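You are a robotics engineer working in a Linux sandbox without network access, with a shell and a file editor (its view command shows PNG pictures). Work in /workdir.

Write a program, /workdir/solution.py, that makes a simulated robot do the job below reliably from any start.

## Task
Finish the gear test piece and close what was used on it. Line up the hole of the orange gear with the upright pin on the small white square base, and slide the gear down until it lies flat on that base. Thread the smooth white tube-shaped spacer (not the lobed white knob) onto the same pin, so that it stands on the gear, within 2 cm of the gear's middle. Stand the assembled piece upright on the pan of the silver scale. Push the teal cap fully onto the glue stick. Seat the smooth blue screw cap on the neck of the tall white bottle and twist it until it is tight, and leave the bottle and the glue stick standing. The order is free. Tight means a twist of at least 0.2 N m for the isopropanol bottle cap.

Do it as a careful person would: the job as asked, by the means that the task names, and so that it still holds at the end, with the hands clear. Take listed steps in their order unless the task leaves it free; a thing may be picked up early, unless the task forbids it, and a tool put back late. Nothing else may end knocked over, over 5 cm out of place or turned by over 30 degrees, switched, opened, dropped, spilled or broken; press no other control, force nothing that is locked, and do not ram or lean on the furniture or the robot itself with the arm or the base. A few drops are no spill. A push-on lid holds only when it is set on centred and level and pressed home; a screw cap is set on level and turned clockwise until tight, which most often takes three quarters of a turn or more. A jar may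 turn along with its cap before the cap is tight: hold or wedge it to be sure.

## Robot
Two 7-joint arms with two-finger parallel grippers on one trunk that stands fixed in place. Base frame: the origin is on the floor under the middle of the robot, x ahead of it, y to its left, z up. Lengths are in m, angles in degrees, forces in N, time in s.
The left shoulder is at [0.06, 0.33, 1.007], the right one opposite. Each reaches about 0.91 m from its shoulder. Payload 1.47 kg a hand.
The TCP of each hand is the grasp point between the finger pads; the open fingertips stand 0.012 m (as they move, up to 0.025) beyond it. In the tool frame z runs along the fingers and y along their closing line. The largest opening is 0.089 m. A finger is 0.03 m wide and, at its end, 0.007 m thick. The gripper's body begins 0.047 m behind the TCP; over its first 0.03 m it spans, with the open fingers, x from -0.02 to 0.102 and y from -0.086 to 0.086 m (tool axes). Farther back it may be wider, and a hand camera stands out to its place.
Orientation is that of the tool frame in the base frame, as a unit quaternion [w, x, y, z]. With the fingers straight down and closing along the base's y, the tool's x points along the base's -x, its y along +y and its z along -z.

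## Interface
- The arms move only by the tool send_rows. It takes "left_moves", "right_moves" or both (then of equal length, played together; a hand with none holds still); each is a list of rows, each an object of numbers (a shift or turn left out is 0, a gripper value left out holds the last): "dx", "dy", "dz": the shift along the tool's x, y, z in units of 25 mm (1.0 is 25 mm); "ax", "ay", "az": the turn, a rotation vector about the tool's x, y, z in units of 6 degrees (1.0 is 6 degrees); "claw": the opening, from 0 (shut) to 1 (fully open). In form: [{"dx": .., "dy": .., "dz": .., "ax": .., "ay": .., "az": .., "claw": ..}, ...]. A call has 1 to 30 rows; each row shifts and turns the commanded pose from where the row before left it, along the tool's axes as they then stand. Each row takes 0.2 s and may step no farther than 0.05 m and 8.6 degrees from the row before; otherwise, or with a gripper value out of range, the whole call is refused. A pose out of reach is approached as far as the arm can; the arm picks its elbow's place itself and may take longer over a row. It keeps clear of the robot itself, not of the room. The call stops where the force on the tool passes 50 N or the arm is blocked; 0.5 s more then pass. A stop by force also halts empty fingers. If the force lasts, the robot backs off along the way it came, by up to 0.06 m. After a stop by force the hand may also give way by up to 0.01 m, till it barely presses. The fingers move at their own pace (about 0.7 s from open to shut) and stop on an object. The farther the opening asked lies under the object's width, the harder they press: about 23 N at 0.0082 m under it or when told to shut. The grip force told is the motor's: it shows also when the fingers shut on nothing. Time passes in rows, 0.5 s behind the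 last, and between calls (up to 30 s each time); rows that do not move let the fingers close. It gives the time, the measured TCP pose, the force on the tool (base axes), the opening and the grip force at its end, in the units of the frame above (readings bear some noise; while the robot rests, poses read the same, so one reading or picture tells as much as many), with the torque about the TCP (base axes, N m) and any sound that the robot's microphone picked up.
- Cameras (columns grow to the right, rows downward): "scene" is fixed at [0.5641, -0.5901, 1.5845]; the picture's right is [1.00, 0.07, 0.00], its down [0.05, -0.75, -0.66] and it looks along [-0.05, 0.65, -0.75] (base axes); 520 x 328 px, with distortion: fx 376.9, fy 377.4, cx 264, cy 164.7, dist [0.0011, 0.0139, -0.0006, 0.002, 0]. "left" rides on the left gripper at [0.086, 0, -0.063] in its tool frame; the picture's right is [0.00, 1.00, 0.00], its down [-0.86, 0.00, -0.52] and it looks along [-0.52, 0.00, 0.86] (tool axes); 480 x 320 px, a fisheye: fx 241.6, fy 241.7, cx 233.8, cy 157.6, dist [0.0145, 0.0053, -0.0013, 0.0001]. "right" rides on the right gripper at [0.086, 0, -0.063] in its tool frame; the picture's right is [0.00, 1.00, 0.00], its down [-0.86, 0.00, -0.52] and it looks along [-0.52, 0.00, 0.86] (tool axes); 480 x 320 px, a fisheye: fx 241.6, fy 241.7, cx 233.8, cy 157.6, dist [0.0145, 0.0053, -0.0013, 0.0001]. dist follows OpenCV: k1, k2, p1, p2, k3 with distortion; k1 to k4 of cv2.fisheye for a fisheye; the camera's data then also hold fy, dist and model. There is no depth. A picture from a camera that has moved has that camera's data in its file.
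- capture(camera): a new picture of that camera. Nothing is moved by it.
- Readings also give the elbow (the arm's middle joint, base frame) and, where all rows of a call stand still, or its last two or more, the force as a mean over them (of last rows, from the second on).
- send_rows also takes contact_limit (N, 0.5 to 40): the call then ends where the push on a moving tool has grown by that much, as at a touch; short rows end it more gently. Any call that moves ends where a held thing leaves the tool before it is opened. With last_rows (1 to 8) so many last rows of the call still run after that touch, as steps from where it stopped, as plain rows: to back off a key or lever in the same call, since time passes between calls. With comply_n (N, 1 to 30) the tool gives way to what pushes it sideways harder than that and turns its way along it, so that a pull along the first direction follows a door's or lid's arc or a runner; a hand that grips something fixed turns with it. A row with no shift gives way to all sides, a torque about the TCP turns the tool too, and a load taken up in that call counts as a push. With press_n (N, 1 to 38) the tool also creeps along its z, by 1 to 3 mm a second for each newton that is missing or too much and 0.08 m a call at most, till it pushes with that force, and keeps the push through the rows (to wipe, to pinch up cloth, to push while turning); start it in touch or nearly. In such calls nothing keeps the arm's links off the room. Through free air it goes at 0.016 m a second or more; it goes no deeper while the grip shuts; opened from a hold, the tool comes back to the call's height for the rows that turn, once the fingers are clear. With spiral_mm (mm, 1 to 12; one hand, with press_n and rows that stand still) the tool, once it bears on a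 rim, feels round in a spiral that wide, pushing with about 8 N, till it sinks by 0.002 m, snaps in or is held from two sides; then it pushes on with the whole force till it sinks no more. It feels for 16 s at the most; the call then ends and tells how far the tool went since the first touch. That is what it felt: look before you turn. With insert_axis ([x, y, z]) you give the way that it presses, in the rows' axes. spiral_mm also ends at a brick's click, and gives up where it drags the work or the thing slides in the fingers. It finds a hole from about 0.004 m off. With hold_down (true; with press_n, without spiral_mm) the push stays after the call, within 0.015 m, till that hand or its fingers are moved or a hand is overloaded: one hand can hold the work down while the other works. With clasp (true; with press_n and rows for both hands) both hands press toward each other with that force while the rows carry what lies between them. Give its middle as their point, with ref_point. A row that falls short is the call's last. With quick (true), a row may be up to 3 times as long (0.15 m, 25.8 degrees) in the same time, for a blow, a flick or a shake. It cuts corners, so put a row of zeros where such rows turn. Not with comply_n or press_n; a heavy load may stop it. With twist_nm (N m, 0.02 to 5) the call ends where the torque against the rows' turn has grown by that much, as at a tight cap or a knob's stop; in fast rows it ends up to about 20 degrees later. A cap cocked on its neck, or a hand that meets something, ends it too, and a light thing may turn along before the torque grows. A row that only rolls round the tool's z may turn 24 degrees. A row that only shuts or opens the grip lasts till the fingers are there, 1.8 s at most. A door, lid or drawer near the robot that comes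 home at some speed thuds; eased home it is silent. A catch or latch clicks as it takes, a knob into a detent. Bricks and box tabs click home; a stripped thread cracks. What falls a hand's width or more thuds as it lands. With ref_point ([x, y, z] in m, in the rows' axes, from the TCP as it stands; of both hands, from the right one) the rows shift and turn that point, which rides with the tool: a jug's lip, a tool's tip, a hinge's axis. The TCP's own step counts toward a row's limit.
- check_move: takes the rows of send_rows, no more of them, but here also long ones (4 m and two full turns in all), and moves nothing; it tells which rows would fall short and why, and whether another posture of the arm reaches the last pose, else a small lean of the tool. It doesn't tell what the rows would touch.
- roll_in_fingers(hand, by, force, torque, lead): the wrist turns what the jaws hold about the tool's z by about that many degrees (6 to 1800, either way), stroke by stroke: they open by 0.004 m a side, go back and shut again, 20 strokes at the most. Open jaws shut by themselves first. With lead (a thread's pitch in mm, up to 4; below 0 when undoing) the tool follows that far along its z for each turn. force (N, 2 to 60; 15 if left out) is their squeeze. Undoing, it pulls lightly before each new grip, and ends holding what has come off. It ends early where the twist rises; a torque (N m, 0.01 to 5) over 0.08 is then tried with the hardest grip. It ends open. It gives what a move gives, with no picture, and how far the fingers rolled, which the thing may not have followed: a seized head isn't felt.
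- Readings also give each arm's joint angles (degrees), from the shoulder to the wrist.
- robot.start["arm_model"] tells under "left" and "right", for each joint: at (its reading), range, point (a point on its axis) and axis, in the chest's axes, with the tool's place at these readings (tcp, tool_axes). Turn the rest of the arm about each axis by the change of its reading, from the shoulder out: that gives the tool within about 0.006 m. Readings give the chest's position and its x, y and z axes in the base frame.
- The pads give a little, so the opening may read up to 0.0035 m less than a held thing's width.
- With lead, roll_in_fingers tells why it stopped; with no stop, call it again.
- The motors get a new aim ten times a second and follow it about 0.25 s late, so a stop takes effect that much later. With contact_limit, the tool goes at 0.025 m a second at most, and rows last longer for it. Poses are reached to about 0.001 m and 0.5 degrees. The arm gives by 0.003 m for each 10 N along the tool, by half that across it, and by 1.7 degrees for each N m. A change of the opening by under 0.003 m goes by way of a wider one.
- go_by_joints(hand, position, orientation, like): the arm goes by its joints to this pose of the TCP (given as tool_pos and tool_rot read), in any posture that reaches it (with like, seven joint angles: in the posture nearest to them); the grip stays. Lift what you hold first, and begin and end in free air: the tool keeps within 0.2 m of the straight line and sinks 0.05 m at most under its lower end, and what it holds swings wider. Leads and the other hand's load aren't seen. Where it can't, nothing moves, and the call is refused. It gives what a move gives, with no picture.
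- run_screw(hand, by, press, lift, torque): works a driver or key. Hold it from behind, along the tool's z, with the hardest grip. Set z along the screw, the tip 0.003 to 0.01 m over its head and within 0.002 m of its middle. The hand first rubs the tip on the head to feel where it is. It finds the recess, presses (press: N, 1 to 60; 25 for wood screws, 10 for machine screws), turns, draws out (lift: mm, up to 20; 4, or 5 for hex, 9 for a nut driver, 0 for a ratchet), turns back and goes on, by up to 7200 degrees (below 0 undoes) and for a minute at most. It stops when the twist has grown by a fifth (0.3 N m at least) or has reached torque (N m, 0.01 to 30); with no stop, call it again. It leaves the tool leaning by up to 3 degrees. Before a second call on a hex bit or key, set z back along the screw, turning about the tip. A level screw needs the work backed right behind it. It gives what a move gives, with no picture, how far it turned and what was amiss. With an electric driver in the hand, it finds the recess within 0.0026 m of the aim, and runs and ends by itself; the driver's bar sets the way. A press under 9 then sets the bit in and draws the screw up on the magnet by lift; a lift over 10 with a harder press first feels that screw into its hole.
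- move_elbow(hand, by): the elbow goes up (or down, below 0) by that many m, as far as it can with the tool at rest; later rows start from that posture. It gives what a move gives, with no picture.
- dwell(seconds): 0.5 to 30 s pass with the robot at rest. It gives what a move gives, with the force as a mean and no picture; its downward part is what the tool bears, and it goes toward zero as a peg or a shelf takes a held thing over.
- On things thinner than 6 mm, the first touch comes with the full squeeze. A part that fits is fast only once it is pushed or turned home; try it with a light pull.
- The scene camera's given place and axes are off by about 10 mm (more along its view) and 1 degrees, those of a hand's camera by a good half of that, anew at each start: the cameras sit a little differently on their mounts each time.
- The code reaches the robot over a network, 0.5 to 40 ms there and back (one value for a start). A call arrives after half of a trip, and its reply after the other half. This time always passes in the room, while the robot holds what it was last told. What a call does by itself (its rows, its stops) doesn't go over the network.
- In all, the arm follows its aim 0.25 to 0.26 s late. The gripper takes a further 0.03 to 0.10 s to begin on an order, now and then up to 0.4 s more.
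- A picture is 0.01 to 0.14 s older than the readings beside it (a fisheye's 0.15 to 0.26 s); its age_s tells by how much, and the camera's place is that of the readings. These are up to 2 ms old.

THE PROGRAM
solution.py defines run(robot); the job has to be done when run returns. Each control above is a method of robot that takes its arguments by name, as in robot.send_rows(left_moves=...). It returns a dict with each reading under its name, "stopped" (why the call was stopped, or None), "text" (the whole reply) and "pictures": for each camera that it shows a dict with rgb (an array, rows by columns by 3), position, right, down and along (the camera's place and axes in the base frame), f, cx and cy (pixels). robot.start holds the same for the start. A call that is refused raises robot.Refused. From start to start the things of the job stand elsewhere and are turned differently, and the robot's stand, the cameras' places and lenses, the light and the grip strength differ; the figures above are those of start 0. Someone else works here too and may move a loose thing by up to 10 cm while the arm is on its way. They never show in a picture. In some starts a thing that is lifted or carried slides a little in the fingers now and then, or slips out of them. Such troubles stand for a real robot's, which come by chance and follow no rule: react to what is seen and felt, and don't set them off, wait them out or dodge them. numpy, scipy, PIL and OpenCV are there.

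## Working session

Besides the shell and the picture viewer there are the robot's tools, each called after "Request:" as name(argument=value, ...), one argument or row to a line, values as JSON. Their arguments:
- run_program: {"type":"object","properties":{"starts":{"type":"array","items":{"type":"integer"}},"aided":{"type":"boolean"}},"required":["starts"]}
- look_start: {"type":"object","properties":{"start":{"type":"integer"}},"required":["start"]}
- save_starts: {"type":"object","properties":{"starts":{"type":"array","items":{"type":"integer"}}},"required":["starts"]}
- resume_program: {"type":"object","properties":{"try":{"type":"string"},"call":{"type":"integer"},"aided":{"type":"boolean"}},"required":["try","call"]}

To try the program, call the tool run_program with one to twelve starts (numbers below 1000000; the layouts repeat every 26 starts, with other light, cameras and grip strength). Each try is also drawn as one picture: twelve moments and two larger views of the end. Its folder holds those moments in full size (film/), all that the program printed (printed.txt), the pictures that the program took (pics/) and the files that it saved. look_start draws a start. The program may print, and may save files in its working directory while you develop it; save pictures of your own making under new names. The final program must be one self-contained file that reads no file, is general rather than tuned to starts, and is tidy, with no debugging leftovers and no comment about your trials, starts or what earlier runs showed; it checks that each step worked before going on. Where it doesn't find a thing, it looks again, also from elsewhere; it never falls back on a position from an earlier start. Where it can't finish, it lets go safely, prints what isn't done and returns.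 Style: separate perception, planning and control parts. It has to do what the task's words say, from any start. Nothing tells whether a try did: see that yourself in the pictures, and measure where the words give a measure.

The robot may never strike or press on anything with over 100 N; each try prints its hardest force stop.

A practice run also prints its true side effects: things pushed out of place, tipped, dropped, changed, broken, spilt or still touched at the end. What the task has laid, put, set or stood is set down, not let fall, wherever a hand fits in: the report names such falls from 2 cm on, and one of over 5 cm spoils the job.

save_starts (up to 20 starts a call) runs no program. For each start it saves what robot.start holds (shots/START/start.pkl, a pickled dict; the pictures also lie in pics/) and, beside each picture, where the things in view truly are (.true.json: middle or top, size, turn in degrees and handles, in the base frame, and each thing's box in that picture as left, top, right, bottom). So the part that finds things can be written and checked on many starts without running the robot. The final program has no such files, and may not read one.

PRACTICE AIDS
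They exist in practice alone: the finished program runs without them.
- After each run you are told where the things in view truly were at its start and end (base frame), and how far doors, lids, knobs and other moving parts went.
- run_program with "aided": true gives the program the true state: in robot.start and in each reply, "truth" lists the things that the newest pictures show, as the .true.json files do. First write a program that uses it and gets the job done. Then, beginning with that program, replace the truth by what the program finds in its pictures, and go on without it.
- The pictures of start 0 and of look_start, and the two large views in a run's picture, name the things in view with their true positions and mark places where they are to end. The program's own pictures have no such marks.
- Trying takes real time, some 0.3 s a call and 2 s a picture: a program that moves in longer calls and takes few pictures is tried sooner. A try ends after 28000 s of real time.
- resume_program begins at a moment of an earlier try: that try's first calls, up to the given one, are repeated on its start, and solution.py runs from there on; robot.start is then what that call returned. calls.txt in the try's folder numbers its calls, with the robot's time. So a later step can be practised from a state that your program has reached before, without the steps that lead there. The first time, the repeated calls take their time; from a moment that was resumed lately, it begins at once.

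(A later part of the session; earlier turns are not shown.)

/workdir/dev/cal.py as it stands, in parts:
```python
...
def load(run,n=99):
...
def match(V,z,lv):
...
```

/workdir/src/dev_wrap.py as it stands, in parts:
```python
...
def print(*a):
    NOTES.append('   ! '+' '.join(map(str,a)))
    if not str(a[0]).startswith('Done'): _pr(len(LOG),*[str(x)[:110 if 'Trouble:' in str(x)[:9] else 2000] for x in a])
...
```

```bash
cd /workdir; cat > dev/tw.py <<'E'
import sys,pickle,glob,numpy as np
for f in sorted(glob.glob(f'/workdir/runs/{sys.argv[1]}/log.pkl')):
    s,l=pickle.load(open(f,'rb')); out=[]; y=None; b0=None
    def yaws(r,o=[None,None]):
        for x in r.get('truth') or []:
            if x['name']=='isopropanol bottle': o[0]=x['yaw']
            if x['name']=='isopropanol bottle cap': o[1]=x['yaw']
        return list(o)
    prev=s
    for i,(n,k,r,st) in enumerate(l):
        y=yaws(r)
        if st[-1]=='turn_cap':
            h='left' if 'left_moves' in k else 'right'
            d=r[h+'_joint angles'][6]-prev[h+'_joint angles'][6]
            tw=[abs(x[2][h+'_wrist_torque'][2]) for x in l[i+1:i+5] if x[0]=='dwell']
            out.append(f"[{i+1} {d:.0f}deg {'S' if r['stopped'] else '-'} {abs(r[h+'_wrist_torque'][2]):.2f}>{np.mean(tw) if tw else 0:.2f} F{np.hypot(*r[h+'_force'][:2]):.0f} b{y[0]:.0f} {r.get('heard') or ''}]")
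        if 'left_width' in r: prev=r
    print(f.split('/')[-2][4:],*out,f'end b{y[0]:.0f}')
E
python dev/tw.py '01[78]_*'; sed -n '/^81 /,/^105 /p' runs/018_start127/notes.txt | grep -v capture | cut -c1-190; sed -n '/^110 /,/^125 /p' runs/018_start130/notes.txt | grep -v capture | cut -c1-190
```

```text
start114 [187 98deg - 0.01>0.00 F1 b45 ] [214 196deg S 0.26>0.24 F1 b44 ] [231 6deg S 0.28>0.26 F3 b39 ] end b38
start115 [235 94deg - 0.03>0.01 F1 b-156 ] [266 172deg S 0.24>0.29 F1 b-156 ] end b-157
start116 [182 97deg - 0.04>0.00 F1 b-145 ] [212 178deg S 0.18>0.19 F1 b-146 ] [228 6deg S 0.27>0.33 F2 b-147 ] end b-147
start117 [196 97deg - 0.02>0.01 F1 b72 ] [305 192deg S 0.24>0.25 F1 b77 ] end b76
start118 [181 95deg - 0.02>0.03 F1 b-23 ] [208 185deg S 0.27>0.27 F0 b-23 ] end b-24
start119 [185 86deg - 0.04>0.00 F1 b48 ] [213 168deg S 0.24>0.28 F1 b49 ] end b48
start121 [172 92deg - 0.01>0.03 F1 b-173 ] [201 186deg S 0.25>0.25 F2 b-173 ] end b-174
start122 [181 97deg - 0.00>0.02 F1 b29 ] [210 190deg S 0.05>0.06 F1 b29 ] [226 2deg S 0.27>0.28 F2 b29 ] end b28
start123 [195 96deg - 0.01>0.01 F1 b37 ] [226 196deg S 0.22>0.27 F1 b37 ] end b37
start124 [197 98deg - 0.03>0.03 F1 b67 ] [224 183deg S 0.24>0.27 F2 b67 ] end b67
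start126 [199 98deg - 0.04>0.02 F1 b-58 ] [227 186deg S 0.01>0.07 F1 b-60 ] [244 2deg S 0.21>0.22 F1 b-60 ] [261 5deg S 0.13>0.18 F1 b-61 ] [279 4deg S 0.21>0.20 F1 b-62 ] [313 4deg S 0.17>0.21 F2 b-63 ] [333 5deg S 0.15>0.18 F1 b-64 ] [353 4deg S 0.18>0.20 F2 b-65 ] [373 6deg S 0.23>0.25 F1 b-66 ] end b-66
start127 [210 97deg - 0.04>0.02 F0 b73 ] [236 180deg S 0.24>0.27 F1 b73 ] end b73
start129 [229 91deg - 0.00>0.00 F1 b43 ] [260 183deg S 0.20>0.22 F0 b43 ] [278 6deg S 0.17>0.21 F1 b40 ] [293 4deg S 0.16>0.19 F1 b39 ] [313 5deg S 0.22>0.24 F3 b38 ] end b38
start130 [226 96deg - 0.01>0.02 F1 b146 ] [255 185deg S 0.22>0.25 F1 b146 ] end b145
start131 [218 95deg - 0.01>0.04 F1 b146 ] [245 194deg S 0.03>0.11 F0 b146 ] [262 4deg S 0.26>0.29 F2 b146 ] end b145
start132 [177 97deg - 0.00>0.03 F1 b-46 ] [204 198deg S 0.23>0.29 F1 b-44 ] end b-45
start133 [233 -93deg - 0.01>0.02 F0 b-37 ] [259 -190deg S 0.21>0.20 F2 b-38 ] [280 -6deg S 0.26>0.28 F1 b-38 ] end b-39
start134 [193 93deg - 0.01>0.01 F1 b40 ] [219 180deg S 0.22>0.24 F1 b39 ] end b39
start135 [193 85deg - 0.03>0.02 F0 b159 ] [221 164deg S 0.24>0.27 F1 b159 ] end b158
start136 [195 94deg - 0.04>0.03 F2 b123 ] [223 177deg S 0.16>0.17 F0 b124 ] [243 3deg S 0.24>0.25 F1 b124 ] end b123
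81 send_rows run/attempt/finish_piece/bring_over_carrier/approach/travel/go/move  | l t104.1 [0.5232, -0.0182, 0.8721] F[0.2, 1.2, 0.0] Tz-0.01 w0.0 j7 -3.1 thud stopped in row 21 (left hand
   ! Trouble: the move was stopped: stopped in row 21 (left hand): the held thing left the tool; the commanded pose is now the measured one
82 send_rows run/attempt/recover/note_lost_loads/release/set_opening  | l t105.2 [0.5229, -0.017, 0.872] F[-0.3, 0.4, 0.2] Tz-0.01 w0.0476 j7 -3.2  
83 send_rows run/attempt/search/search_nearby/park/travel/go/move  | l t110.4 [0.3101, 0.5468, 1.1098] F[1.0, 0.1, 0.3] Tz0.01 w0.0476 j7 -20.8  
84 send_rows run/attempt/search/search_nearby/travel/go/move  | r t115.5 [0.5654, 0.0103, 0.936] F[0.8, 0.7, -0.8] Tz-0.04 w0.0888 j7 -1.1  
87 send_rows run/attempt/search/search_nearby/travel/go/move  | r t120.1 [0.5578, -0.0517, 0.9397] F[0.3, -0.3, -0.2] Tz0.01 w0.0888 j7 70.2  
   # measure spacer 2 q 1.00 [486.   43.2 759.7] [0.28 0.11]
90 send_rows run/attempt/finish_piece/bring_over_carrier/fetch/pick/park/travel/go/move  | r t126.0 [0.3112, -0.5503, 1.1075] F[-0.1, 0.2, 0.1] Tz0.01 w0.0888 j7 -9.1  
91 send_rows run/attempt/finish_piece/bring_over_carrier/fetch/pick/set_opening  | l t126.7 [0.3103, 0.5466, 1.1097] F[-0.2, 0.2, 0.0] Tz-0.01 w0.0476 j7 -20.8  
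92 send_rows run/attempt/finish_piece/bring_over_carrier/fetch/pick/approach/travel/go/move  | l t131.3 [0.4503, 0.0634, 0.8418] F[0.2, -0.6, -0.2] Tz0.02 w0.0476 j7 4.9  
   # measure spacer 1 q 0.01 [484.7  47.6 759.7] [-1.25  4.44]
95 send_rows run/attempt/finish_piece/bring_over_carrier/fetch/pick/approach/search/search_nearby/travel/go/move  | l t134.4 [0.5278, 0.0143, 0.9393] F[0.2, 0.6, 0.2] Tz0.0 w0.0476 j7 0.7  
98 send_rows run/attempt/finish_piece/bring_over_carrier/fetch/pick/approach/search/search_nearby/travel/go/move  | l t139.0 [0.4667, -0.0032, 0.9409] F[0.1, -0.5, -0.5] Tz-0.04 w0.0476 j7 -
   # measure spacer 2 q 1.00 [560.1  38.4 759.7] [1.6  0.22]
101 send_rows run/attempt/finish_piece/bring_over_carrier/fetch/pick/approach/travel/go/move  | l t142.3 [0.56, 0.078, 0.8417] F[-0.1, -0.6, -0.1] Tz-0.02 w0.0476 j7 -62.4  
   # measure spacer 1 q 1.00 [559.7  38.9 759.7] [-0.35  0.48]
104 send_rows run/attempt/finish_piece/bring_over_carrier/fetch/pick/grip/go/move  | l t144.6 [0.5595, 0.0372, 0.8152] F[-0.6, 0.2, 0.4] Tz-0.04 w0.0476 j7 -57.7  
   # measure spacer 1 q 0.99 [559.6  39.  759.7] [-0.13  0.1 ]
107 send_rows run/attempt/finish_piece/bring_over_carrier/fetch/pick/grip/feel_towards {'contact_limit': 4.0} | l t148.2 [0.5603, 0.038, 0.7912] F[0.4, -0.3, 0.2] Tz0.01 w0.0476 j7 -58.1  
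108 send_rows run/attempt/finish_piece/bring_over_carrier/fetch/pick/grip/set_opening  | l t149.3 [0.5602, 0.038, 0.7911] F[0.6, 0.8, -0.5] Tz0.02 w0.0295 j7 -58.1  
   # in hand spacer first [ 2.05  0.59 -1.77] true [ 1.99  0.13 -0.57]
111 send_rows run/attempt/finish_piece/bring_over_carrier/approach/travel/go/move  | l t153.9 [0.5252, -0.0192, 0.8715] F[0.8, -0.2, -0.9] Tz0.0 w0.0295 j7 -3.3  
   # measure axle 1 q 0.96 [555.5 -44.  759.7] [ 0.31 -0.02]
   # in hand spacer later [-0.75 -0.03  0.58] true [1.97 0.79 0.01]
114 send_rows run/attempt/finish_piece/bring_over_carrier/go/move  | l t156.8 [0.5565, -0.0449, 0.8414] F[1.1, 0.3, -1.7] Tz0.0 w0.0295 j7 -4.2  
   # in hand spacer later [-1.38 -0.18  0.93] true [ 2.03  0.89 -0.62]
117 send_rows run/attempt/finish_piece/lower_home/settle/move  | l t158.8 [0.5552, -0.0448, 0.8414] F[0.1, -0.5, 0.3] Tz0.03 w0.0295 j7 -3.8  
118 send_rows run/attempt/finish_piece/lower_home/settle/move  | l t159.7 [0.5553, -0.0448, 0.8404] F[0.5, -0.5, -1.2] Tz0.0 w0.0295 j7 -4.1  
119 send_rows run/attempt/finish_piece/lower_home/settle/move  | l t160.7 [0.5562, -0.0447, 0.8413] F[0.0, 0.5, 0.4] Tz-0.03 w0.0295 j7 -4.1  
120 send_rows run/attempt/finish_piece/lower_home/settle/move  | l t161.6 [0.5555, -0.0458, 0.8402] F[0.4, 0.3, -0.6] Tz0.0 w0.0295 j7 -4.1  
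121 send_rows run/attempt/finish_piece/lower_home/settle/move  | l t162.5 [0.5553, -0.0449, 0.8411] F[-0.2, 0.1, -0.3] Tz0.01 w0.0295 j7 -4.0  
122 send_rows run/attempt/finish_piece/lower_home/feel_towards {'contact_limit': 4.0} | l t165.3 [0.5557, -0.0447, 0.8148] F[0.1, 0.5, 0.7] Tz0.01 w0.0295 j7 -3.8  stopped in row 11 (left ha
123 send_rows run/attempt/finish_piece/leave_seated/release/set_opening  | l t166.2 [0.5557, -0.0447, 0.8147] F[0.0, 0.5, 0.1] Tz-0.03 w0.0479 j7 -3.8  
124 send_rows run/attempt/finish_piece/leave_seated/release/rise  | l t167.3 [0.5557, -0.0452, 0.843] F[-0.6, 0.0, -0.2] Tz-0.03 w0.0479 j7 -3.9  
125 send_rows run/attempt/finish_piece/leave_seated/confirm  | l t168.4 [0.5252, -0.0189, 0.8662] F[1.1, 0.0, 1.2] Tz-0.01 w0.0479 j7 -4.0  
   # measure spacer 1 q 0.93 [555.5 -44.1 782.7] [ 0.04 -0.09]
128 send_rows run/attempt/finish_piece/fetch/pick/park/travel/go/move  | l t174.7 [0.3093, 0.5498, 1.1072] F[0.3, 1.0, 0.5] Tz0.01 w0.0479 j7 -20.4  
129 send_rows run/attempt/finish_piece/fetch/pick/set_opening  | r t175.6 [0.3113, -0.5501, 1.1075] F[0.6, 0.6, -0.3] Tz0.04 w0.0778 j7 -9.1  
130 send_rows run/attempt/finish_piece/fetch/pick/approach/travel/go/move  | r t180.5 [0.5186, -0.0296, 0.8577] F[-0.1, 0.6, 0.9] Tz-0.03 w0.0778 j7 64.6  
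   # measure axle 1 q 0.96 [555.7 -45.6 759.7] [ 0.22 -1.59]
133 send_rows run/attempt/finish_piece/fetch/pick/grip/go/move  | r t183.0 [0.5556, -0.0459, 0.8379] F[-0.1, -0.1, -0.1] Tz0.01 w0.0778 j7 59.8  
   # measure axle 1 q 0.98 [555.1 -45.4 759.7] [-0.52  0.13]
136 send_rows run/attempt/finish_piece/fetch/pick/grip/feel_for_ground/go/move  | r t185.2 [0.5565, -0.0455, 0.7958] F[0.3, -0.7, -0.5] Tz-0.02 w0.0778 j7 60.4  
137 send_rows run/attempt/finish_piece/fetch/pick/grip/feel_for_ground/feel_towards {'contact_limit': 4.0} | r t187.4 [0.5571, -0.0453, 0.7791] F[0.2, -0.3, 0.7] Tz-0.01 w0.0778 j7 59.7  sto
138 send_rows run/attempt/finish_piece/fetch/pick/grip/settle/move  | r t188.3 [0.5555, -0.0465, 0.7828] F[-0.7, 0.1, -0.3] Tz0.03 w0.0778 j7 60.6  
139 send_rows run/attempt/finish_piece/fetch/pick/grip/settle/move  | r t189.3 [0.5562, -0.0455, 0.7836] F[0.5, 0.4, -0.5] Tz-0.01 w0.0778 j7 60.1  
140 send_rows run/attempt/finish_piece/fetch/pick/grip/set_opening  | r t190.7 [0.5564, -0.0453, 0.7848] F[-0.5, 0.1, 3.2] Tz0.02 w0.0599 j7 60.1  
141 send_rows run/attempt/finish_piece/approach/travel/go/move  | r t194.9 [0.7392, -0.1008, 0.816] F[0.5, 0.9, -1.2] Tz-0.01 w0.0599 j7 -0.6  
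   # measure scale 1 q 1.00 [ 740.  -101.   759.7] [ 1.12 -1.76]
144 send_rows run/attempt/finish_piece/set_down/go/move  | r t197.3 [0.7388, -0.0991, 0.8159] F[0.1, 0.0, -0.6] Tz0.04 w0.0599 j7 -1.0  
145 send_rows run/attempt/finish_piece/set_down/feel_towards {'contact_limit': 4.0} | r t199.3 [0.7393, -0.0987, 0.8029] F[1.0, 0.2, 0.4] Tz0.0 w0.0599 j7 -0.9  stopped in row 7 (right hand)
146 send_rows run/attempt/finish_piece/set_down/release/set_opening  | r t200.2 [0.7393, -0.0987, 0.8029] F[-0.3, 0.2, -0.4] Tz-0.02 w0.0785 j7 -0.9  
147 send_rows run/attempt/finish_piece/set_down/release/rise  | r t201.8 [0.7399, -0.0987, 0.8599] F[0.3, 0.4, 0.2] Tz-0.02 w0.0785 j7 -0.9  
148 send_rows run/attempt/finish_piece/set_down/confirm  | r t202.9 [0.7018, -0.1122, 0.8759] F[-0.5, 0.3, -0.6] Tz0.01 w0.0785 j7 -0.9  
   # measure spacer 1 q 1.00 [739.4 -99.3 800.7] [ 0.42 -0.6 ]
   ! Done: the test piece, assembled and on the scale
151 send_rows run/attempt/cap_glue_stick/bring_over_carrier/fetch/pick/park/travel/go/move  | r t209.2 [0.3104, -0.551, 1.1085] F[0.0, -0.7, 0.3] Tz-0.02 w0.0785 j7 -25.4  
152 send_rows run/attempt/cap_glue_stick/bring_over_carrier/fetch/pick/set_opening  | l t210.2 [0.3096, 0.5495, 1.1071] F[0.6, 0.6, 0.2] Tz-0.04 w0.0425 j7 -20.4  
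153 send_rows run/attempt/cap_glue_stick/bring_over_carrier/fetch/pick/approach/travel/go/move  | l t213.9 [0.4106, 0.2861, 0.8472] F[-0.1, 1.0, -0.1] Tz0.03 w0.0425 j7 1.6  
   # measure glue cap 1 q 0.98 [449.8 280.7 759.7] [-0.03 -0.26]
156 send_rows run/attempt/cap_glue_stick/bring_over_carrier/fetch/pick/grip/go/move  | l t216.3 [0.4498, 0.28, 0.8178] F[0.6, -0.4, 0.1] Tz-0.01 w0.0425 j7 -3.5  
   # measure glue cap 1 q 0.82 [449.7 280.5 759.7] [-0.12 -0.18]
159 send_rows run/attempt/cap_glue_stick/bring_over_carrier/fetch/pick/grip/feel_towards {'contact_limit': 4.0} | l t219.9 [0.4499, 0.2792, 0.7936] F[0.3, 0.0, 0.4] Tz0.0 w0.0425 j7 -4.3  
160 send_rows run/attempt/cap_glue_stick/bring_over_carrier/fetch/pick/grip/settle/move  | l t220.8 [0.4497, 0.2792, 0.7938] F[0.3, 0.9, 0.4] Tz0.0 w0.0425 j7 -4.8  
161 send_rows run/attempt/cap_glue_stick/bring_over_carrier/fetch/pick/grip/settle/move  | l t221.7 [0.4505, 0.2804, 0.7938] F[1.1, 0.1, 0.7] Tz0.0 w0.0425 j7 -4.3  
162 send_rows run/attempt/cap_glue_stick/bring_over_carrier/fetch/pick/grip/settle/move  | l t222.7 [0.4495, 0.2792, 0.7931] F[0.8, 0.2, 0.3] Tz-0.01 w0.0425 j7 -5.9  
163 send_rows run/attempt/cap_glue_stick/bring_over_carrier/fetch/pick/grip/settle/move  | l t223.6 [0.4504, 0.2801, 0.7938] F[-0.2, 0.4, -0.3] Tz-0.01 w0.0425 j7 -4.3  
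164 send_rows run/attempt/cap_glue_stick/bring_over_carrier/fetch/pick/grip/settle/move  | l t224.5 [0.4501, 0.2801, 0.7937] F[0.6, -0.5, -0.8] Tz0.03 w0.0425 j7 -5.1  
165 send_rows run/attempt/cap_glue_stick/bring_over_carrier/fetch/pick/grip/set_opening  | l t225.6 [0.4501, 0.2801, 0.7938] F[-0.2, -0.8, 0.2] Tz0.0 w0.0244 j7 -5.1  
   # in hand glue cap first [-0.52  0.43  0.34] true [ 0.28  1.26 -0.04]
168 send_rows run/attempt/cap_glue_stick/bring_over_carrier/approach/travel/go/move  | l t230.2 [0.5139, 0.1938, 0.9158] F[-0.8, 0.0, 0.5] Tz0.0 w0.0244 j7 -3.8  
   # measure glue stick 1 q 1.00 [551.4 180.7 759.7] [-0.31 -0.44]
   # in hand glue cap later [-0.22  0.03  0.13] true [ 0.34  0.84 -0.27]
171 send_rows run/attempt/cap_glue_stick/bring_over_carrier/go/move  | l t233.0 [0.5518, 0.1801, 0.8851] F[-0.1, -0.2, 0.0] Tz0.01 w0.0244 j7 -5.7  
   # in hand glue cap later [-0.09 -0.04  0.03] true [0.76 0.69 0.62]
174 send_rows run/attempt/cap_glue_stick/lower_home/feel_towards {'contact_limit': 4.0} | l t235.9 [0.5517, 0.1797, 0.8738] F[0.3, -0.4, 0.6] Tz0.0 w0.0244 j7 -6.6  stopped in row 6 (left ha
175 send_rows run/attempt/cap_glue_stick/lower_home/press {'press_n': 5.0} | l t238.6 [0.5519, 0.1799, 0.8631] F[-0.6, 0.2, 5.4] Tz0.01 w0.0244 j7 -7.2  
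176 send_rows run/attempt/cap_glue_stick/press {'press_n': 5.0} | l t241.3 [0.552, 0.18, 0.8631] F[-0.1, -0.1, 5.2] Tz0.0 w0.0244 j7 -7.2  
177 send_rows run/attempt/cap_glue_stick/press {'press_n': 11.0} | l t244.1 [0.5528, 0.1797, 0.8621] F[-0.9, 0.4, 11.6] Tz0.0 w0.0244 j7 -7.2 snap 
178 send_rows run/attempt/cap_glue_stick/leave_seated/release/set_opening  | l t245.6 [0.5525, 0.1798, 0.8621] F[0.0, 0.1, 0.3] Tz-0.01 w0.0426 j7 -7.2  
179 send_rows run/attempt/cap_glue_stick/leave_seated/release/rise  | l t246.8 [0.5514, 0.1798, 0.8842] F[-0.1, 0.0, 0.1] Tz0.02 w0.0426 j7 -6.8  
180 send_rows run/attempt/cap_glue_stick/leave_seated/confirm  | l t247.9 [0.5132, 0.1942, 0.9145] F[-0.6, -0.8, -0.1] Tz0.02 w0.0426 j7 -5.0  
   # measure glue cap 1 q 0.98 [551.8 180.5 827.7] [ 0.4 -0.2]
   ! Done: the cap on the glue stick
183 send_rows run/attempt/cap_bottle/bring_over_carrier/fetch/pick/park/travel/go/move  | l t253.0 [0.3075, 0.5498, 1.1068] F[0.1, -0.2, 0.8] Tz-0.01 w0.0426 j7 -20.7  
184 send_rows run/attempt/cap_bottle/bring_over_carrier/fetch/pick/set_opening  | r t253.9 [0.3105, -0.5507, 1.1084] F[1.2, 0.6, 0.3] Tz0.03 w0.0526 j7 -25.4  
185 send_rows run/attempt/cap_bottle/bring_over_carrier/fetch/pick/approach/travel/go/move  | r t258.1 [0.4608, -0.2054, 0.8323] F[0.0, -0.8, 0.0] Tz-0.01 w0.0526 j7 7.3  
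   # measure bottle cap 1 q 0.85 [ 499.6 -200.5  759.7] [ 0.01 -1.25]
188 send_rows run/attempt/cap_bottle/bring_over_carrier/fetch/pick/grip/go/move  | r t260.4 [0.5008, -0.2012, 0.8059] F[-0.4, -0.4, 0.3] Tz0.0 w0.0526 j7 6.5  
   # measure bottle cap 1 q 0.96 [ 499.9 -200.3  759.7] [0.31 0.19]
191 send_rows run/attempt/cap_bottle/bring_over_carrier/fetch/pick/grip/feel_towards {'contact_limit': 4.0} | r t263.6 [0.5007, -0.201, 0.7862] F[-0.4, 0.1, 0.2] Tz0.04 w0.0526 j7 5.8  
192 send_rows run/attempt/cap_bottle/bring_over_carrier/fetch/pick/grip/settle/move  | r t264.6 [0.4993, -0.2003, 0.7862] F[-0.2, 0.3, -0.2] Tz0.0 w0.0526 j7 7.2  
193 send_rows run/attempt/cap_bottle/bring_over_carrier/fetch/pick/grip/settle/move  | r t265.5 [0.4992, -0.2006, 0.7874] F[0.1, 0.7, 0.9] Tz-0.03 w0.0526 j7 6.4  
194 send_rows run/attempt/cap_bottle/bring_over_carrier/fetch/pick/grip/settle/move  | r t266.4 [0.5002, -0.2005, 0.7872] F[0.1, 0.4, -0.6] Tz0.01 w0.0526 j7 6.3  
195 send_rows run/attempt/cap_bottle/bring_over_carrier/fetch/pick/grip/set_opening  | r t267.6 [0.5003, -0.2006, 0.7872] F[0.2, 0.8, -0.9] Tz0.01 w0.0328 j7 5.9  
< truncated lines 117-190 >
..., 1.2] Tz0.02 w0.0599 j7 -6.1  stopped in row 7 (right ha
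140 send_rows run/attempt/finish_piece/set_down/release/set_opening  | r t173.6 [0.7891, -0.0999, 0.8023] F[-0.3, 0.2, 0.6] Tz0.0 w0.0787 j7 -6.1  
141 send_rows run/attempt/finish_piece/set_down/release/rise  | r t175.2 [0.7888, -0.0998, 0.8586] F[-0.7, 0.4, 0.3] Tz0.05 w0.0787 j7 -5.5  
142 send_rows run/attempt/finish_piece/set_down/confirm  | r t176.3 [0.7508, -0.1142, 0.8753] F[-0.2, -0.2, 0.4] Tz0.02 w0.0787 j7 -7.2  
   # measure spacer 1 q 1.00 [788.2 -99.9 800.6] [-1.16 -0.47]
   ! Done: the test piece, assembled and on the scale
145 send_rows run/attempt/cap_glue_stick/bring_over_carrier/fetch/pick/park/travel/go/move  | r t182.8 [0.3076, -0.5503, 1.106] F[0.1, 0.5, -0.9] Tz0.03 w0.0787 j7 -25.4  
146 send_rows run/attempt/cap_glue_stick/bring_over_carrier/fetch/pick/set_opening  | l t183.7 [0.3061, 0.5475, 1.1075] F[-0.4, -0.6, 0.0] Tz0.01 w0.0425 j7 -23.1  
147 send_rows run/attempt/cap_glue_stick/bring_over_carrier/fetch/pick/approach/travel/go/move  | l t187.5 [0.4602, 0.2865, 0.8461] F[0.7, -0.9, 0.5] Tz0.0 w0.0425 j7 -3.2  
   # measure glue cap 1 q 0.95 [501.3 279.1 759.6] [0.8  0.03]
150 send_rows run/attempt/cap_glue_stick/bring_over_carrier/fetch/pick/grip/go/move  | l t189.8 [0.4995, 0.2786, 0.8188] F[0.5, 0.8, -0.3] Tz0.0 w0.0425 j7 -5.2  
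   # measure glue cap 1 q 0.82 [501.4 279.2 759.6] [0.11 0.08]
153 send_rows run/attempt/cap_glue_stick/bring_over_carrier/fetch/pick/grip/feel_towards {'contact_limit': 4.0} | l t193.3 [0.5005, 0.2799, 0.7936] F[0.0, -0.6, -0.1] Tz0.02 w0.0425 j7 -6.3 
154 send_rows run/attempt/cap_glue_stick/bring_over_carrier/fetch/pick/grip/settle/move  | l t194.2 [0.501, 0.2789, 0.7934] F[0.6, -0.4, 0.4] Tz-0.01 w0.0425 j7 -6.7  
155 send_rows run/attempt/cap_glue_stick/bring_over_carrier/fetch/pick/grip/settle/move  | l t195.2 [0.5001, 0.2799, 0.7934] F[-0.3, 0.6, -0.1] Tz-0.01 w0.0425 j7 -6.2  
156 send_rows run/attempt/cap_glue_stick/bring_over_carrier/fetch/pick/grip/settle/move  | l t196.1 [0.5002, 0.279, 0.7935] F[0.6, 0.1, -0.5] Tz0.01 w0.0425 j7 -6.1  
157 send_rows run/attempt/cap_glue_stick/bring_over_carrier/fetch/pick/grip/set_opening  | l t197.2 [0.5002, 0.279, 0.7934] F[-0.2, -0.4, 0.4] Tz0.02 w0.0242 j7 -6.1  
   # in hand glue cap first [-0.48  0.61  0.63] true [-1.24 -0.21 -0.29]
160 send_rows run/attempt/cap_glue_stick/bring_over_carrier/approach/travel/go/move  | l t202.9 [0.3782, 0.122, 0.9149] F[0.6, -0.3, -1.3] Tz-0.01 w0.0242 j7 2.4  
   # measure glue stick 1 q 0.95 [413.8 101.1 759.6] [ 0.38 -0.5 ]
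   # in hand glue cap later [-0.45  0.07  0.09] true [-1.02  0.38  0.26]
163 send_rows run/attempt/cap_glue_stick/bring_over_carrier/go/move  | l t205.7 [0.4121, 0.1, 0.885] F[-0.1, 0.4, -0.5] Tz0.03 w0.0242 j7 2.9  
   # in hand glue cap later [-0.01  0.06 -0.37] true [-1.43  0.44 -0.46]
166 send_rows run/attempt/cap_glue_stick/lower_home/settle/move  | l t207.6 [0.4131, 0.1013, 0.8852] F[-0.2, 0.1, 0.6] Tz0.02 w0.0242 j7 2.3  
167 send_rows run/attempt/cap_glue_stick/lower_home/settle/move  | l t208.5 [0.4121, 0.1016, 0.8859] F[0.2, 0.0, -0.2] Tz-0.02 w0.0242 j7 3.0  
168 send_rows run/attempt/cap_glue_stick/lower_home/settle/move  | l t209.4 [0.4131, 0.1019, 0.8856] F[0.0, 0.3, -0.4] Tz0.02 w0.0242 j7 3.0  
169 send_rows run/attempt/cap_glue_stick/lower_home/settle/move  | l t210.3 [0.413, 0.1019, 0.8856] F[0.0, -0.4, 0.5] Tz-0.04 w0.0242 j7 3.0  
170 send_rows run/attempt/cap_glue_stick/lower_home/settle/move  | l t211.2 [0.4128, 0.102, 0.8848] F[0.1, -0.3, 0.2] Tz0.03 w0.0242 j7 2.9  
171 send_rows run/attempt/cap_glue_stick/lower_home/feel_towards {'contact_limit': 4.0} | l t213.7 [0.4136, 0.1012, 0.863] F[0.0, 0.8, 0.7] Tz-0.01 w0.0242 j7 2.2  stopped in row 10 (left ha
172 send_rows run/attempt/cap_glue_stick/press {'press_n': 5.0} | l t216.4 [0.4134, 0.1009, 0.8628] F[0.2, 0.1, 4.3] Tz0.0 w0.0242 j7 2.2  
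173 send_rows run/attempt/cap_glue_stick/press {'press_n': 11.0} | l t219.1 [0.4145, 0.1006, 0.8617] F[-0.9, 0.8, 9.9] Tz0.02 w0.0242 j7 2.5 snap 
174 send_rows run/attempt/cap_glue_stick/leave_seated/release/set_opening  | l t220.4 [0.4141, 0.1008, 0.8617] F[0.0, -0.5, -0.4] Tz-0.05 w0.0425 j7 2.5  
175 send_rows run/attempt/cap_glue_stick/leave_seated/release/rise  | l t221.5 [0.4129, 0.1028, 0.8857] F[0.3, 0.2, -0.4] Tz0.01 w0.0425 j7 2.2  
176 send_rows run/attempt/cap_glue_stick/leave_seated/confirm  | l t222.6 [0.3784, 0.1215, 0.9142] F[1.0, -0.3, -0.2] Tz-0.01 w0.0425 j7 1.8  
   # measure glue cap 1 q 0.97 [414.9  99.6 827.6] [ 1.03 -1.53]
   ! Done: the cap on the glue stick
179 send_rows run/attempt/cap_bottle/bring_over_carrier/fetch/relocate/pick/park/travel/go/move  | l t227.7 [0.3064, 0.5481, 1.1083] F[-0.2, 0.0, 0.0] Tz0.01 w0.0425 j7 -22.9  
180 send_rows run/attempt/cap_bottle/bring_over_carrier/fetch/relocate/pick/set_opening  | r t228.6 [0.3077, -0.5502, 1.106] F[-0.1, 0.0, -0.4] Tz0.03 w0.0522 j7 -25.4  
181 send_rows run/attempt/cap_bottle/bring_over_carrier/fetch/relocate/pick/approach/travel/go/move  | r t232.7 [0.5118, -0.1867, 0.8317] F[0.1, 1.0, -0.4] Tz0.01 w0.0522 j7 54.6  
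   # measure bottle cap 1 q 0.92 [ 549.7 -200.   759.6] [-0.11 -0.22]
184 send_rows run/attempt/cap_bottle/bring_over_carrier/fetch/relocate/pick/grip/go/move  | r t235.1 [0.5479, -0.1987, 0.8059] F[0.0, -0.1, -1.0] Tz0.02 w0.0522 j7 53.4  
   # measure bottle cap 1 q 0.99 [ 549.9 -200.1  759.6] [ 0.17 -0.07]
187 send_rows run/attempt/cap_bottle/bring_over_carrier/fetch/relocate/pick/grip/feel_towards {'contact_limit': 4.0} | r t238.0 [0.5493, -0.2009, 0.7886] F[-0.9, 0.1, -0.6] Tz0.01 w0.0522 j7
188 send_rows run/attempt/cap_bottle/bring_over_carrier/fetch/relocate/pick/grip/settle/move  | r t238.9 [0.5492, -0.1999, 0.7886] F[-0.2, 0.0, -0.1] Tz-0.03 w0.0522 j7 55.3  
189 send_rows run/attempt/cap_bottle/bring_over_carrier/fetch/relocate/pick/grip/settle/move  | r t239.8 [0.5483, -0.1997, 0.7885] F[0.4, 0.6, -0.5] Tz0.01 w0.0522 j7 54.8  
190 send_rows run/attempt/cap_bottle/bring_over_carrier/fetch/relocate/pick/grip/settle/move  | r t240.7 [0.5484, -0.2001, 0.7897] F[-0.4, -0.2, -0.5] Tz0.0 w0.0522 j7 54.3  
191 send_rows run/attempt/cap_bottle/bring_over_carrier/fetch/relocate/pick/grip/settle/move  | r t241.6 [0.5498, -0.2007, 0.7888] F[0.6, 0.2, -0.9] Tz-0.03 w0.0522 j7 55.1  
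192 send_rows run/attempt/cap_bottle/bring_over_carrier/fetch/relocate/pick/grip/settle/move  | r t242.5 [0.5488, -0.1996, 0.7889] F[0.2, -0.3, 0.1] Tz-0.02 w0.0522 j7 55.3  
193 send_rows run/attempt/cap_bottle/bring_over_carrier/fetch/relocate/pick/grip/set_opening  | r t243.6 [0.5488, -0.1996, 0.7888] F[0.1, -0.1, -0.1] Tz0.03 w0.0331 j7 54.7  
   # in hand bottle cap first [ 0.04  0.52 -0.16] true [ 0.3   0.29 -0.4 ]
196 send_rows run/attempt/cap_bottle/bring_over_carrier/fetch/relocate/put_aside/travel/go/move  | r t247.0 [0.5189, -0.1514, 0.8035] F[-0.9, 1.1, 0.0] Tz-0.01 w0.0331 j7 11.8  
197 send_rows run/attempt/cap_bottle/bring_over_carrier/fetch/relocate/put_aside/set_down/go/move  | r t248.1 [0.5178, -0.1506, 0.801] F[-0.7, 0.4, 0.4] Tz0.01 w0.0331 j7 12.3  
198 send_rows run/attempt/cap_bottle/bring_over_carrier/fetch/relocate/put_aside/set_down/feel_towards {'contact_limit': 4.0} | r t249.9 [0.5189, -0.1508, 0.7886] F[0.2, 0.2, 1.4] Tz-0.01 w0
199 send_rows run/attempt/cap_bottle/bring_over_carrier/fetch/relocate/put_aside/set_down/release/set_opening  | r t250.8 [0.5186, -0.1499, 0.7887] F[0.0, -0.3, -0.1] Tz0.0 w0.0517 j7 13.2  
200 send_rows run/attempt/cap_bottle/bring_over_carrier/fetch/relocate/put_aside/set_down/release/rise  | r t251.9 [0.5187, -0.1507, 0.8103] F[-0.6, 0.2, -0.5] Tz-0.02 w0.0517 j7 10.5  
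201 send_rows run/attempt/cap_bottle/bring_over_carrier/fetch/relocate/put_aside/set_down/confirm  | r t253.0 [0.4821, -0.1647, 0.8326] F[0.3, 0.5, 0.2] Tz-0.03 w0.0517 j7 4.1  
   # measure bottle cap 1 q 0.96 [ 520.4 -150.4  759.6] [ 0.31 -0.34]
204 send_rows run/attempt/cap_bottle/bring_over_carrier/fetch/pick/set_opening  | r t254.8 [0.4823, -0.1647, 0.8326] F[0.7, 0.3, 0.0] Tz-0.02 w0.0517 j7 4.1  
205 send_rows run/attempt/cap_bottle/bring_over_carrier/fetch/pick/approach/travel/go/move  | r t256.7 [0.4818, -0.1629, 0.8311] F[-0.4, -0.3, -0.4] Tz0.0 w0.0517 j7 6.6  
   # measure bottle cap 1 q 0.87 [ 520.  -150.3  759.6] [-0.08 -0.29]
208 send_rows run/attempt/cap_bottle/bring_over_carrier/fetch/pick/grip/go/move  | r t259.1 [0.5191, -0.1514, 0.8044] F[0.5, 0.1, 0.0] Tz0.01 w0.0517 j7 10.0  
   # measure bottle cap 1 q 0.96 [ 520.1 -150.5  759.6] [ 0.17 -0.14]
211 send_rows run/attempt/cap_bottle/bring_over_carrier/fetch/pick/grip/feel_towards {'contact_limit': 4.0} | r t262.2 [0.5205, -0.1501, 0.7876] F[-0.1, 0.5, 0.8] Tz0.02 w0.0517 j7 11.0  
212 send_rows run/attempt/cap_bottle/bring_over_carrier/fetch/pick/grip/settle/move  | r t263.1 [0.5194, -0.1503, 0.7865] F[-0.2, 0.3, 0.4] Tz-0.02 w0.0517 j7 11.0  
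213 send_rows run/attempt/cap_bottle/bring_over_carrier/fetch/pick/grip/settle/move  | r t264.0 [0.5197, -0.1505, 0.786] F[0.3, -0.5, 1.4] Tz0.0 w0.0517 j7 11.9  
214 send_rows run/attempt/cap_bottle/bring_over_carrier/fetch/pick/grip/set_opening  | r t265.1 [0.5197, -0.1504, 0.7861] F[0.5, 0.8, -0.9] Tz0.01 w0.0333 j7 11.5  
   # in hand bottle cap first [-0.92  0.4   0.22] true [-0.51 -0.33 -0.44]
217 send_rows run/attempt/cap_bottle/bring_over_carrier/approach/travel/go/move  | r t271.3 [0.5466, -0.2869, 1.0029] F[-0.1, 0.7, -0.2] Tz-0.01 w0.0333 j7 5.5  
   # measure bottle 1 q 0.94 [ 586.4 -285.   759.6] [-0.73 -0.13]
   # in hand bottle cap later [-0.    0.18 -0.1 ] true [ 0.05  0.62 -0.43]
220 send_rows run/attempt/cap_bottle/bring_over_carrier/go/move  | r t274.0 [0.5857, -0.2862, 0.9747] F[0.8, -0.4, -0.3] Tz-0.01 w0.0333 j7 6.9  
   # in hand bottle cap later [-0.35  0.08  0.43] true [-0.15  0.26 -0.73]
223 send_rows run/attempt/cap_bottle/lower_home/settle/move  | r t276.0 [0.5864, -0.2848, 0.9737] F[-0.2, -0.5, -0.6] Tz-0.03 w0.0333 j7 7.6  
224 send_rows run/attempt/cap_bottle/lower_home/settle/move  | r t276.9 [0.5856, -0.2853, 0.9739] F[1.0, -0.9, -0.1] Tz0.01 w0.0333 j7 7.1  
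225 send_rows run/attempt/cap_bottle/lower_home/feel_towards {'contact_limit': 4.0} | r t279.1 [0.5857, -0.284, 0.9597] F[0.5, 0.2, 0.4] Tz0.0 w0.0333 j7 7.2  stopped in row 8 (right hand): 
226 send_rows run/attempt/cap_bottle/turn_cap {'press_n': 5.0, 'twist_nm': 0.36} | r t282.6 [0.5874, -0.2865, 0.9589] F[0.4, -0.4, 4.8] Tz-0.01 w0.0333 j7 103.7  
227 send_rows run/attempt/cap_bottle/leave_seated/release/set_opening  | r t283.9 [0.5873, -0.2867, 0.9588] F[0.4, 0.7, -0.5] Tz-0.03 w0.0515 j7 103.7  
228 send_rows run/attempt/cap_bottle/leave_seated/release/rise  | r t285.0 [0.5867, -0.2867, 0.9773] F[0.7, -1.4, -0.4] Tz0.0 w0.0515 j7 103.6  
229 send_rows run/attempt/cap_bottle/leave_seated/confirm  | r t286.1 [0.5916, -0.2467, 1.0047] F[0.1, -0.1, -0.1] Tz-0.02 w0.0515 j7 107.7  
   # measure bottle cap 1 q 1.00 [ 588.8 -285.8  931.6] [ 2.32 -0.79]
232 send_rows run/attempt/cap_bottle/set_opening  | r t287.9 [0.5917, -0.247, 1.0046] F[0.4, 0.8, -0.4] Tz0.0 w0.0515 j7 107.7  
233 send_rows run/attempt/cap_bottle/approach/travel/go/move  | r t294.4 [0.6079, -0.3138, 1.0066] F[-0.3, -0.4, 0.0] Tz0.0 w0.0515 j7 -102.3  
234 send_rows run/attempt/cap_bottle/approach/travel/go/move  | r t295.7 [0.6083, -0.3185, 1.0067] F[-0.3, 0.9, 0.3] Tz-0.04 w0.0515 j7 -117.1  
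   # measure bottle cap 1 q 1.00 [ 590.1 -286.7  931.6] [ 3.7  -1.72]
237 send_rows run/attempt/cap_bottle/hold_bottle/set_opening  | l t297.8 [0.3065, 0.5479, 1.1083] F[0.2, 0.4, -0.8] Tz0.03 w0.0888 j7 -22.9  
238 check_move run/attempt/cap_bottle/hold_bottle/can_follow every row is in reach
239 send_rows run/attempt/cap_bottle/hold_bottle/move  | l t304.1 [0.5938, -0.2088, 0.8636] F[-0.8, -0.6, -0.6] Tz0.01 w0.0888 j7 62.5  
   # measure bottle cap 1 q 1.00 [ 590.1 -286.8  931.6] [-0.01 -0.05]
242 send_rows run/attempt/cap_bottle/hold_bottle/feel_towards {'contact_limit': 4.0} | l t310.7 [0.5891, -0.2776, 0.8665] F[0.5, -0.2, 0.0] Tz0.04 w0.0888 j7 70.5  
243 send_rows run/attempt/cap_bottle/hold_bottle/set_opening  | l t312.3 [0.5893, -0.2777, 0.867] F[0.3, 0.5, 3.2] Tz0.0 w0.0695 j7 70.1  
244 send_rows run/attempt/cap_bottle/approach/travel/go/move  | r t313.8 [0.6102, -0.3225, 1.004] F[-0.7, 0.0, -0.3] Tz0.04 w0.0515 j7 -115.8  
   # measure bottle cap 1 q 1.00 [ 589.2 -286.8  931.6] [-0.96 -0.11]
247 send_rows run/attempt/cap_bottle/grip/go/move  | r t316.1 [0.5892, -0.2858, 0.9771] F[-0.2, 0.8, 0.5] Tz-0.02 w0.0515 j7 -111.5  
   # measure bottle cap 1 q 0.75 [ 589.5 -287.2  931.6] [ 0.37 -0.33]
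250 send_rows run/attempt/cap_bottle/grip/feel_towards {'contact_limit': 4.0} | r t319.2 [0.5892, -0.2886, 0.9577] F[0.7, 0.0, 0.2] Tz0.04 w0.0515 j7 -111.3  
251 send_rows run/attempt/cap_bottle/grip/settle/move  | r t320.1 [0.589, -0.2873, 0.9579] F[-0.6, 0.8, 0.0] Tz0.02 w0.0515 j7 -111.6  
252 send_rows run/attempt/cap_bottle/grip/settle/move  | r t321.1 [0.589, -0.2887, 0.9593] F[-0.5, -0.7, -0.6] Tz-0.01 w0.0515 j7 -111.8  
253 send_rows run/attempt/cap_bottle/grip/settle/move  | r t322.0 [0.5887, -0.2873, 0.9593] F[0.0, -0.3, 0.0] Tz-0.02 w0.0515 j7 -111.7  
254 send_rows run/attempt/cap_bottle/grip/set_opening  | r t323.4 [0.5892, -0.2872, 0.9593] F[-2.5, -0.4, -0.3] Tz0.05 w0.0331 j7 -111.6  
255 send_rows run/attempt/cap_bottle/turn_cap {'press_n': 5.0, 'twist_nm': 0.36} | r t329.9 [0.5887, -0.2863, 0.9573] F[-0.9, 0.5, 0.4] Tz-0.22 w0.0331 j7 73.3  stopped in row 28 (right hand
256 dwell run/attempt/cap_bottle/twist {'seconds': 0.5}[[-0.01, 0.0, 0.21], [-0.09, -0.02, -0.23]]
257 dwell run/attempt/cap_bottle/twist {'seconds': 0.5}[[-0.01, 0.01, 0.22], [-0.05, -0.06, -0.25]]
258 dwell run/attempt/cap_bottle/twist {'seconds': 0.5}[[-0.02, 0.01, 0.22], [-0.03, -0.01, -0.24]]
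259 dwell run/attempt/cap_bottle/twist {'seconds': 0.5}[[-0.03, -0.03, 0.24], [-0.05, 0.0, -0.27]]
260 send_rows run/attempt/cap_bottle/release/set_opening  | r t334.8 [0.5887, -0.2862, 0.9573] F[0.3, -0.2, 0.2] Tz0.02 w0.0514 j7 72.7  
261 send_rows run/attempt/cap_bottle/release/rise  | r t335.9 [0.5899, -0.285, 0.9827] F[-0.3, 0.5, 0.1] Tz0.04 w0.0514 j7 72.8  
262 send_rows run/attempt/cap_bottle/free_bottle/set_opening  | l t336.8 [0.5897, -0.2775, 0.8668] F[-0.8, -0.1, -0.3] Tz0.0 w0.0889 j7 70.7  
263 send_rows run/attempt/cap_bottle/free_bottle/move  | l t343.3 [0.4259, 0.2534, 1.0647] F[-0.1, -0.2, 0.9] Tz0.01 w0.0889 j7 36.3  
264 send_rows run/attempt/cap_bottle/free_bottle/move  | l t346.6 [0.3078, 0.5495, 1.1095] F[0.2, -1.5, 0.0] Tz0.0 w0.0889 j7 -24.7  
265 send_rows run/attempt/cap_bottle/confirm  | r t347.7 [0.5741, -0.249, 1.0034] F[0.0, 0.3, -0.4] Tz-0.02 w0.0514 j7 76.9  
   # measure bottle cap 1 q 0.97 [ 588.8 -286.5  931.6] [-0.35  0.35]
   ! Done: the cap tight on the bottle
268 send_rows run/withdraw/park/travel/go/move  | r t352.2 [0.3087, -0.5481, 1.1075] F[-0.5, -0.3, -0.6] Tz0.0 w0.0514 j7 -27.9  
```

```bash
cd /workdir && cat > dev/n.py <<'E'
import sys,re,glob
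run=glob.glob(f'/workdir/runs/*{sys.argv[1]}')[-1]; a,b=int(sys.argv[2]),int(sys.argv[3]); cur=0; W=int(sys.argv[4]) if len(sys.argv)>4 else 170
for l in open(run+'/notes.txt'):
    m=re.match(r'(\d+) (\S+) (\S+) (.*)',l)
    if m: cur=int(m[1])
    if a<=cur<=b:
        if m:
            if m[2]=='capture' or 'settle' in m[3]: continue
            l=f"{cur} {'/'.join(m[3].split('/')[3:]).replace('/travel/go/move','~').replace('bring_over_carrier','boc')} {m[4]}".replace('stopped in row','STOP').replace("{'contact_limit': 4.0}",'')
        print(l.rstrip()[:W])
E
python dev/n.py 018_start130 103 113; cat > solution.py <<'E'
import numpy as np
def run(robot):
    out=[]
    for i in range(22):
        r=robot.send_rows(right_moves=[{"az":1/6},{"dx":0.},{"dx":0.}])
        s=[robot.dwell(seconds=.5) for _ in range(3)]
        out.append(f"{np.mean([x['right_wrist_torque'][2] for x in s]):.2f}/{np.mean([x['left_wrist_torque'][2] for x in s]):.2f}@{r['right_joint angles'][6]}{r.get('heard') or ''}{r['stopped'] or ''}")
    print(' '.join(out))
E
```

```text
   # measure axle 1 q 1.00 [624.1 -76.8 759.6] [-0.39 -0.29]
104 fetch/pick/grip/feel_for_ground/go/move  | r t132.8 [0.6221, -0.0754, 0.7957] F[-0.5, 0.1, -0.3] Tz-0.01 w0.0779 j7 1.5
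105 fetch/pick/grip/feel_for_ground/feel_towards  | r t135.0 [0.6258, -0.0765, 0.7791] F[0.3, 1.0, 0.4] Tz-0.01 w0.0779 j7 1.0  STOP 8 (right hand): the force on the tool
111 fetch/pick/grip/set_opening  | r t140.9 [0.625, -0.0772, 0.7851] F[-0.2, -0.1, 2.6] Tz0.03 w0.0599 j7 1.1
   ! Trouble: the right hand cannot get at the scale
112 fetch/unload/put_aside~  | r t142.4 [0.6089, -0.0792, 0.7999] F[-0.3, 0.0, -0.3] Tz0.0 w0.0599 j7 -1.8
113 fetch/unload/put_aside/set_down/go/move  | r t143.5 [0.6104, -0.0797, 0.7966] F[-0.5, -0.9, -0.1] Tz-0.03 w0.0599 j7 -1.9
```

Request:
resume_program(
  try="018_start126",
  call=227,
  aided=true,
)

```text
start 126: the program ran to its end; ended at 403 s after 88 calls; force stops 0; side effects: ipa bottle is still touched; ipa bottle/cap is still touched; picture: runs/019_start126/film.png
truly, at the start (base frame, m): printed gear middle [0.452, 0.188, 0.768], turned 68.0 degrees; test axle foot top [0.54, 0.051, 0.767], turned 125.0 degrees; printed spacer middle [0.459, 0.003, 0.772], turned 67.0 degrees; printed test axle middle [0.54, 0.051, 0.782], turned 125.0 degrees; kitchen scale pan top [0.708, -0.1, 0.778], turned -90.0 degrees; glue stick middle [0.339, 0.339, 0.803], turned 121.0 degrees; isopropanol bottle middle [0.372, 0.028, 0.851], turned -45.0 degrees; isopropanol bottle cap middle [0.45, -0.2, 0.768], turned -90.0 degrees; glue stick cap middle [0.4, 0.28, 0.774], turned -90.0 degrees; kitchen scale tare button middle [0.604, -0.155, 0.779], slid to -0.0 (shut 0.0, open 0.002)
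truly, at the end (base frame, m): printed gear middle [0.69, -0.099, 0.794], turned -57.0 degrees; test axle foot top [0.69, -0.1, 0.785], turned 20.0 degrees; printed spacer middle [0.688, -0.1, 0.814], turned 140.0 degrees; printed test axle middle [0.69, -0.1, 0.8], turned 20.0 degrees; kitchen scale pan top [0.708, -0.1, 0.778], turned -90.0 degrees; glue stick middle [0.341, 0.338, 0.803], turned 121.0 degrees; isopropanol bottle middle [0.373, 0.027, 0.852], turned -61.0 degrees; isopropanol bottle cap middle [0.373, 0.028, 0.939], turned 14.0 degrees; sponge middle [0.6, 0.19, 0.776]; glue stick cap middle [0.341, 0.338, 0.842], turned -50.0 degrees; kitchen scale tare button middle [0.604, -0.155, 0.779], slid to -0.0 (shut 0.0, open 0.002); kitchen scale middle [0.69, -0.1, 0.769], turned -90.0 degrees; slipped failed print middle [0.71, 0.112, 0.774], turned -90.0 degrees; printed knob middle [0.61, -0.23, 0.772], turned 12.0 degrees; usb stick middle [0.575, 0.34, 0.764], turned -70.0 degrees; peeled brim middle [0.685, 0.235, 0.76], turned -162.0 degrees
truly, parts that move: kitchen scale tare button slides from 0 (shut) to 2 (open) mm: -0 at the start, -0 to -0 on the way, -0 at the end
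0.16/-0.14@65.7 0.39/-0.37@66.2 0.58/-0.56@66.8 0.81/-0.78@67.5 0.82/-0.82@68.2 0.79/-0.79@69.3 0.78/-0.77@70.5 0.81/-0.82@71.2 0.78/-0.76@72.4 0.77/-0.76@73.2 0.70/-0.68@74.5 0.68/-0.66@75.2 0.68/-0.69@76.6 0.71/-0.71@77.4 0.71/-0.74@78.5 0.70/-0.67@79.9 0.61/-0.64@80.7 0.64/-0.63@81.8 0.67/-0.65@82.7 0.70/-0.71@83.7 0.75/-0.76@84.7 0.78/-0.77@85.4
```

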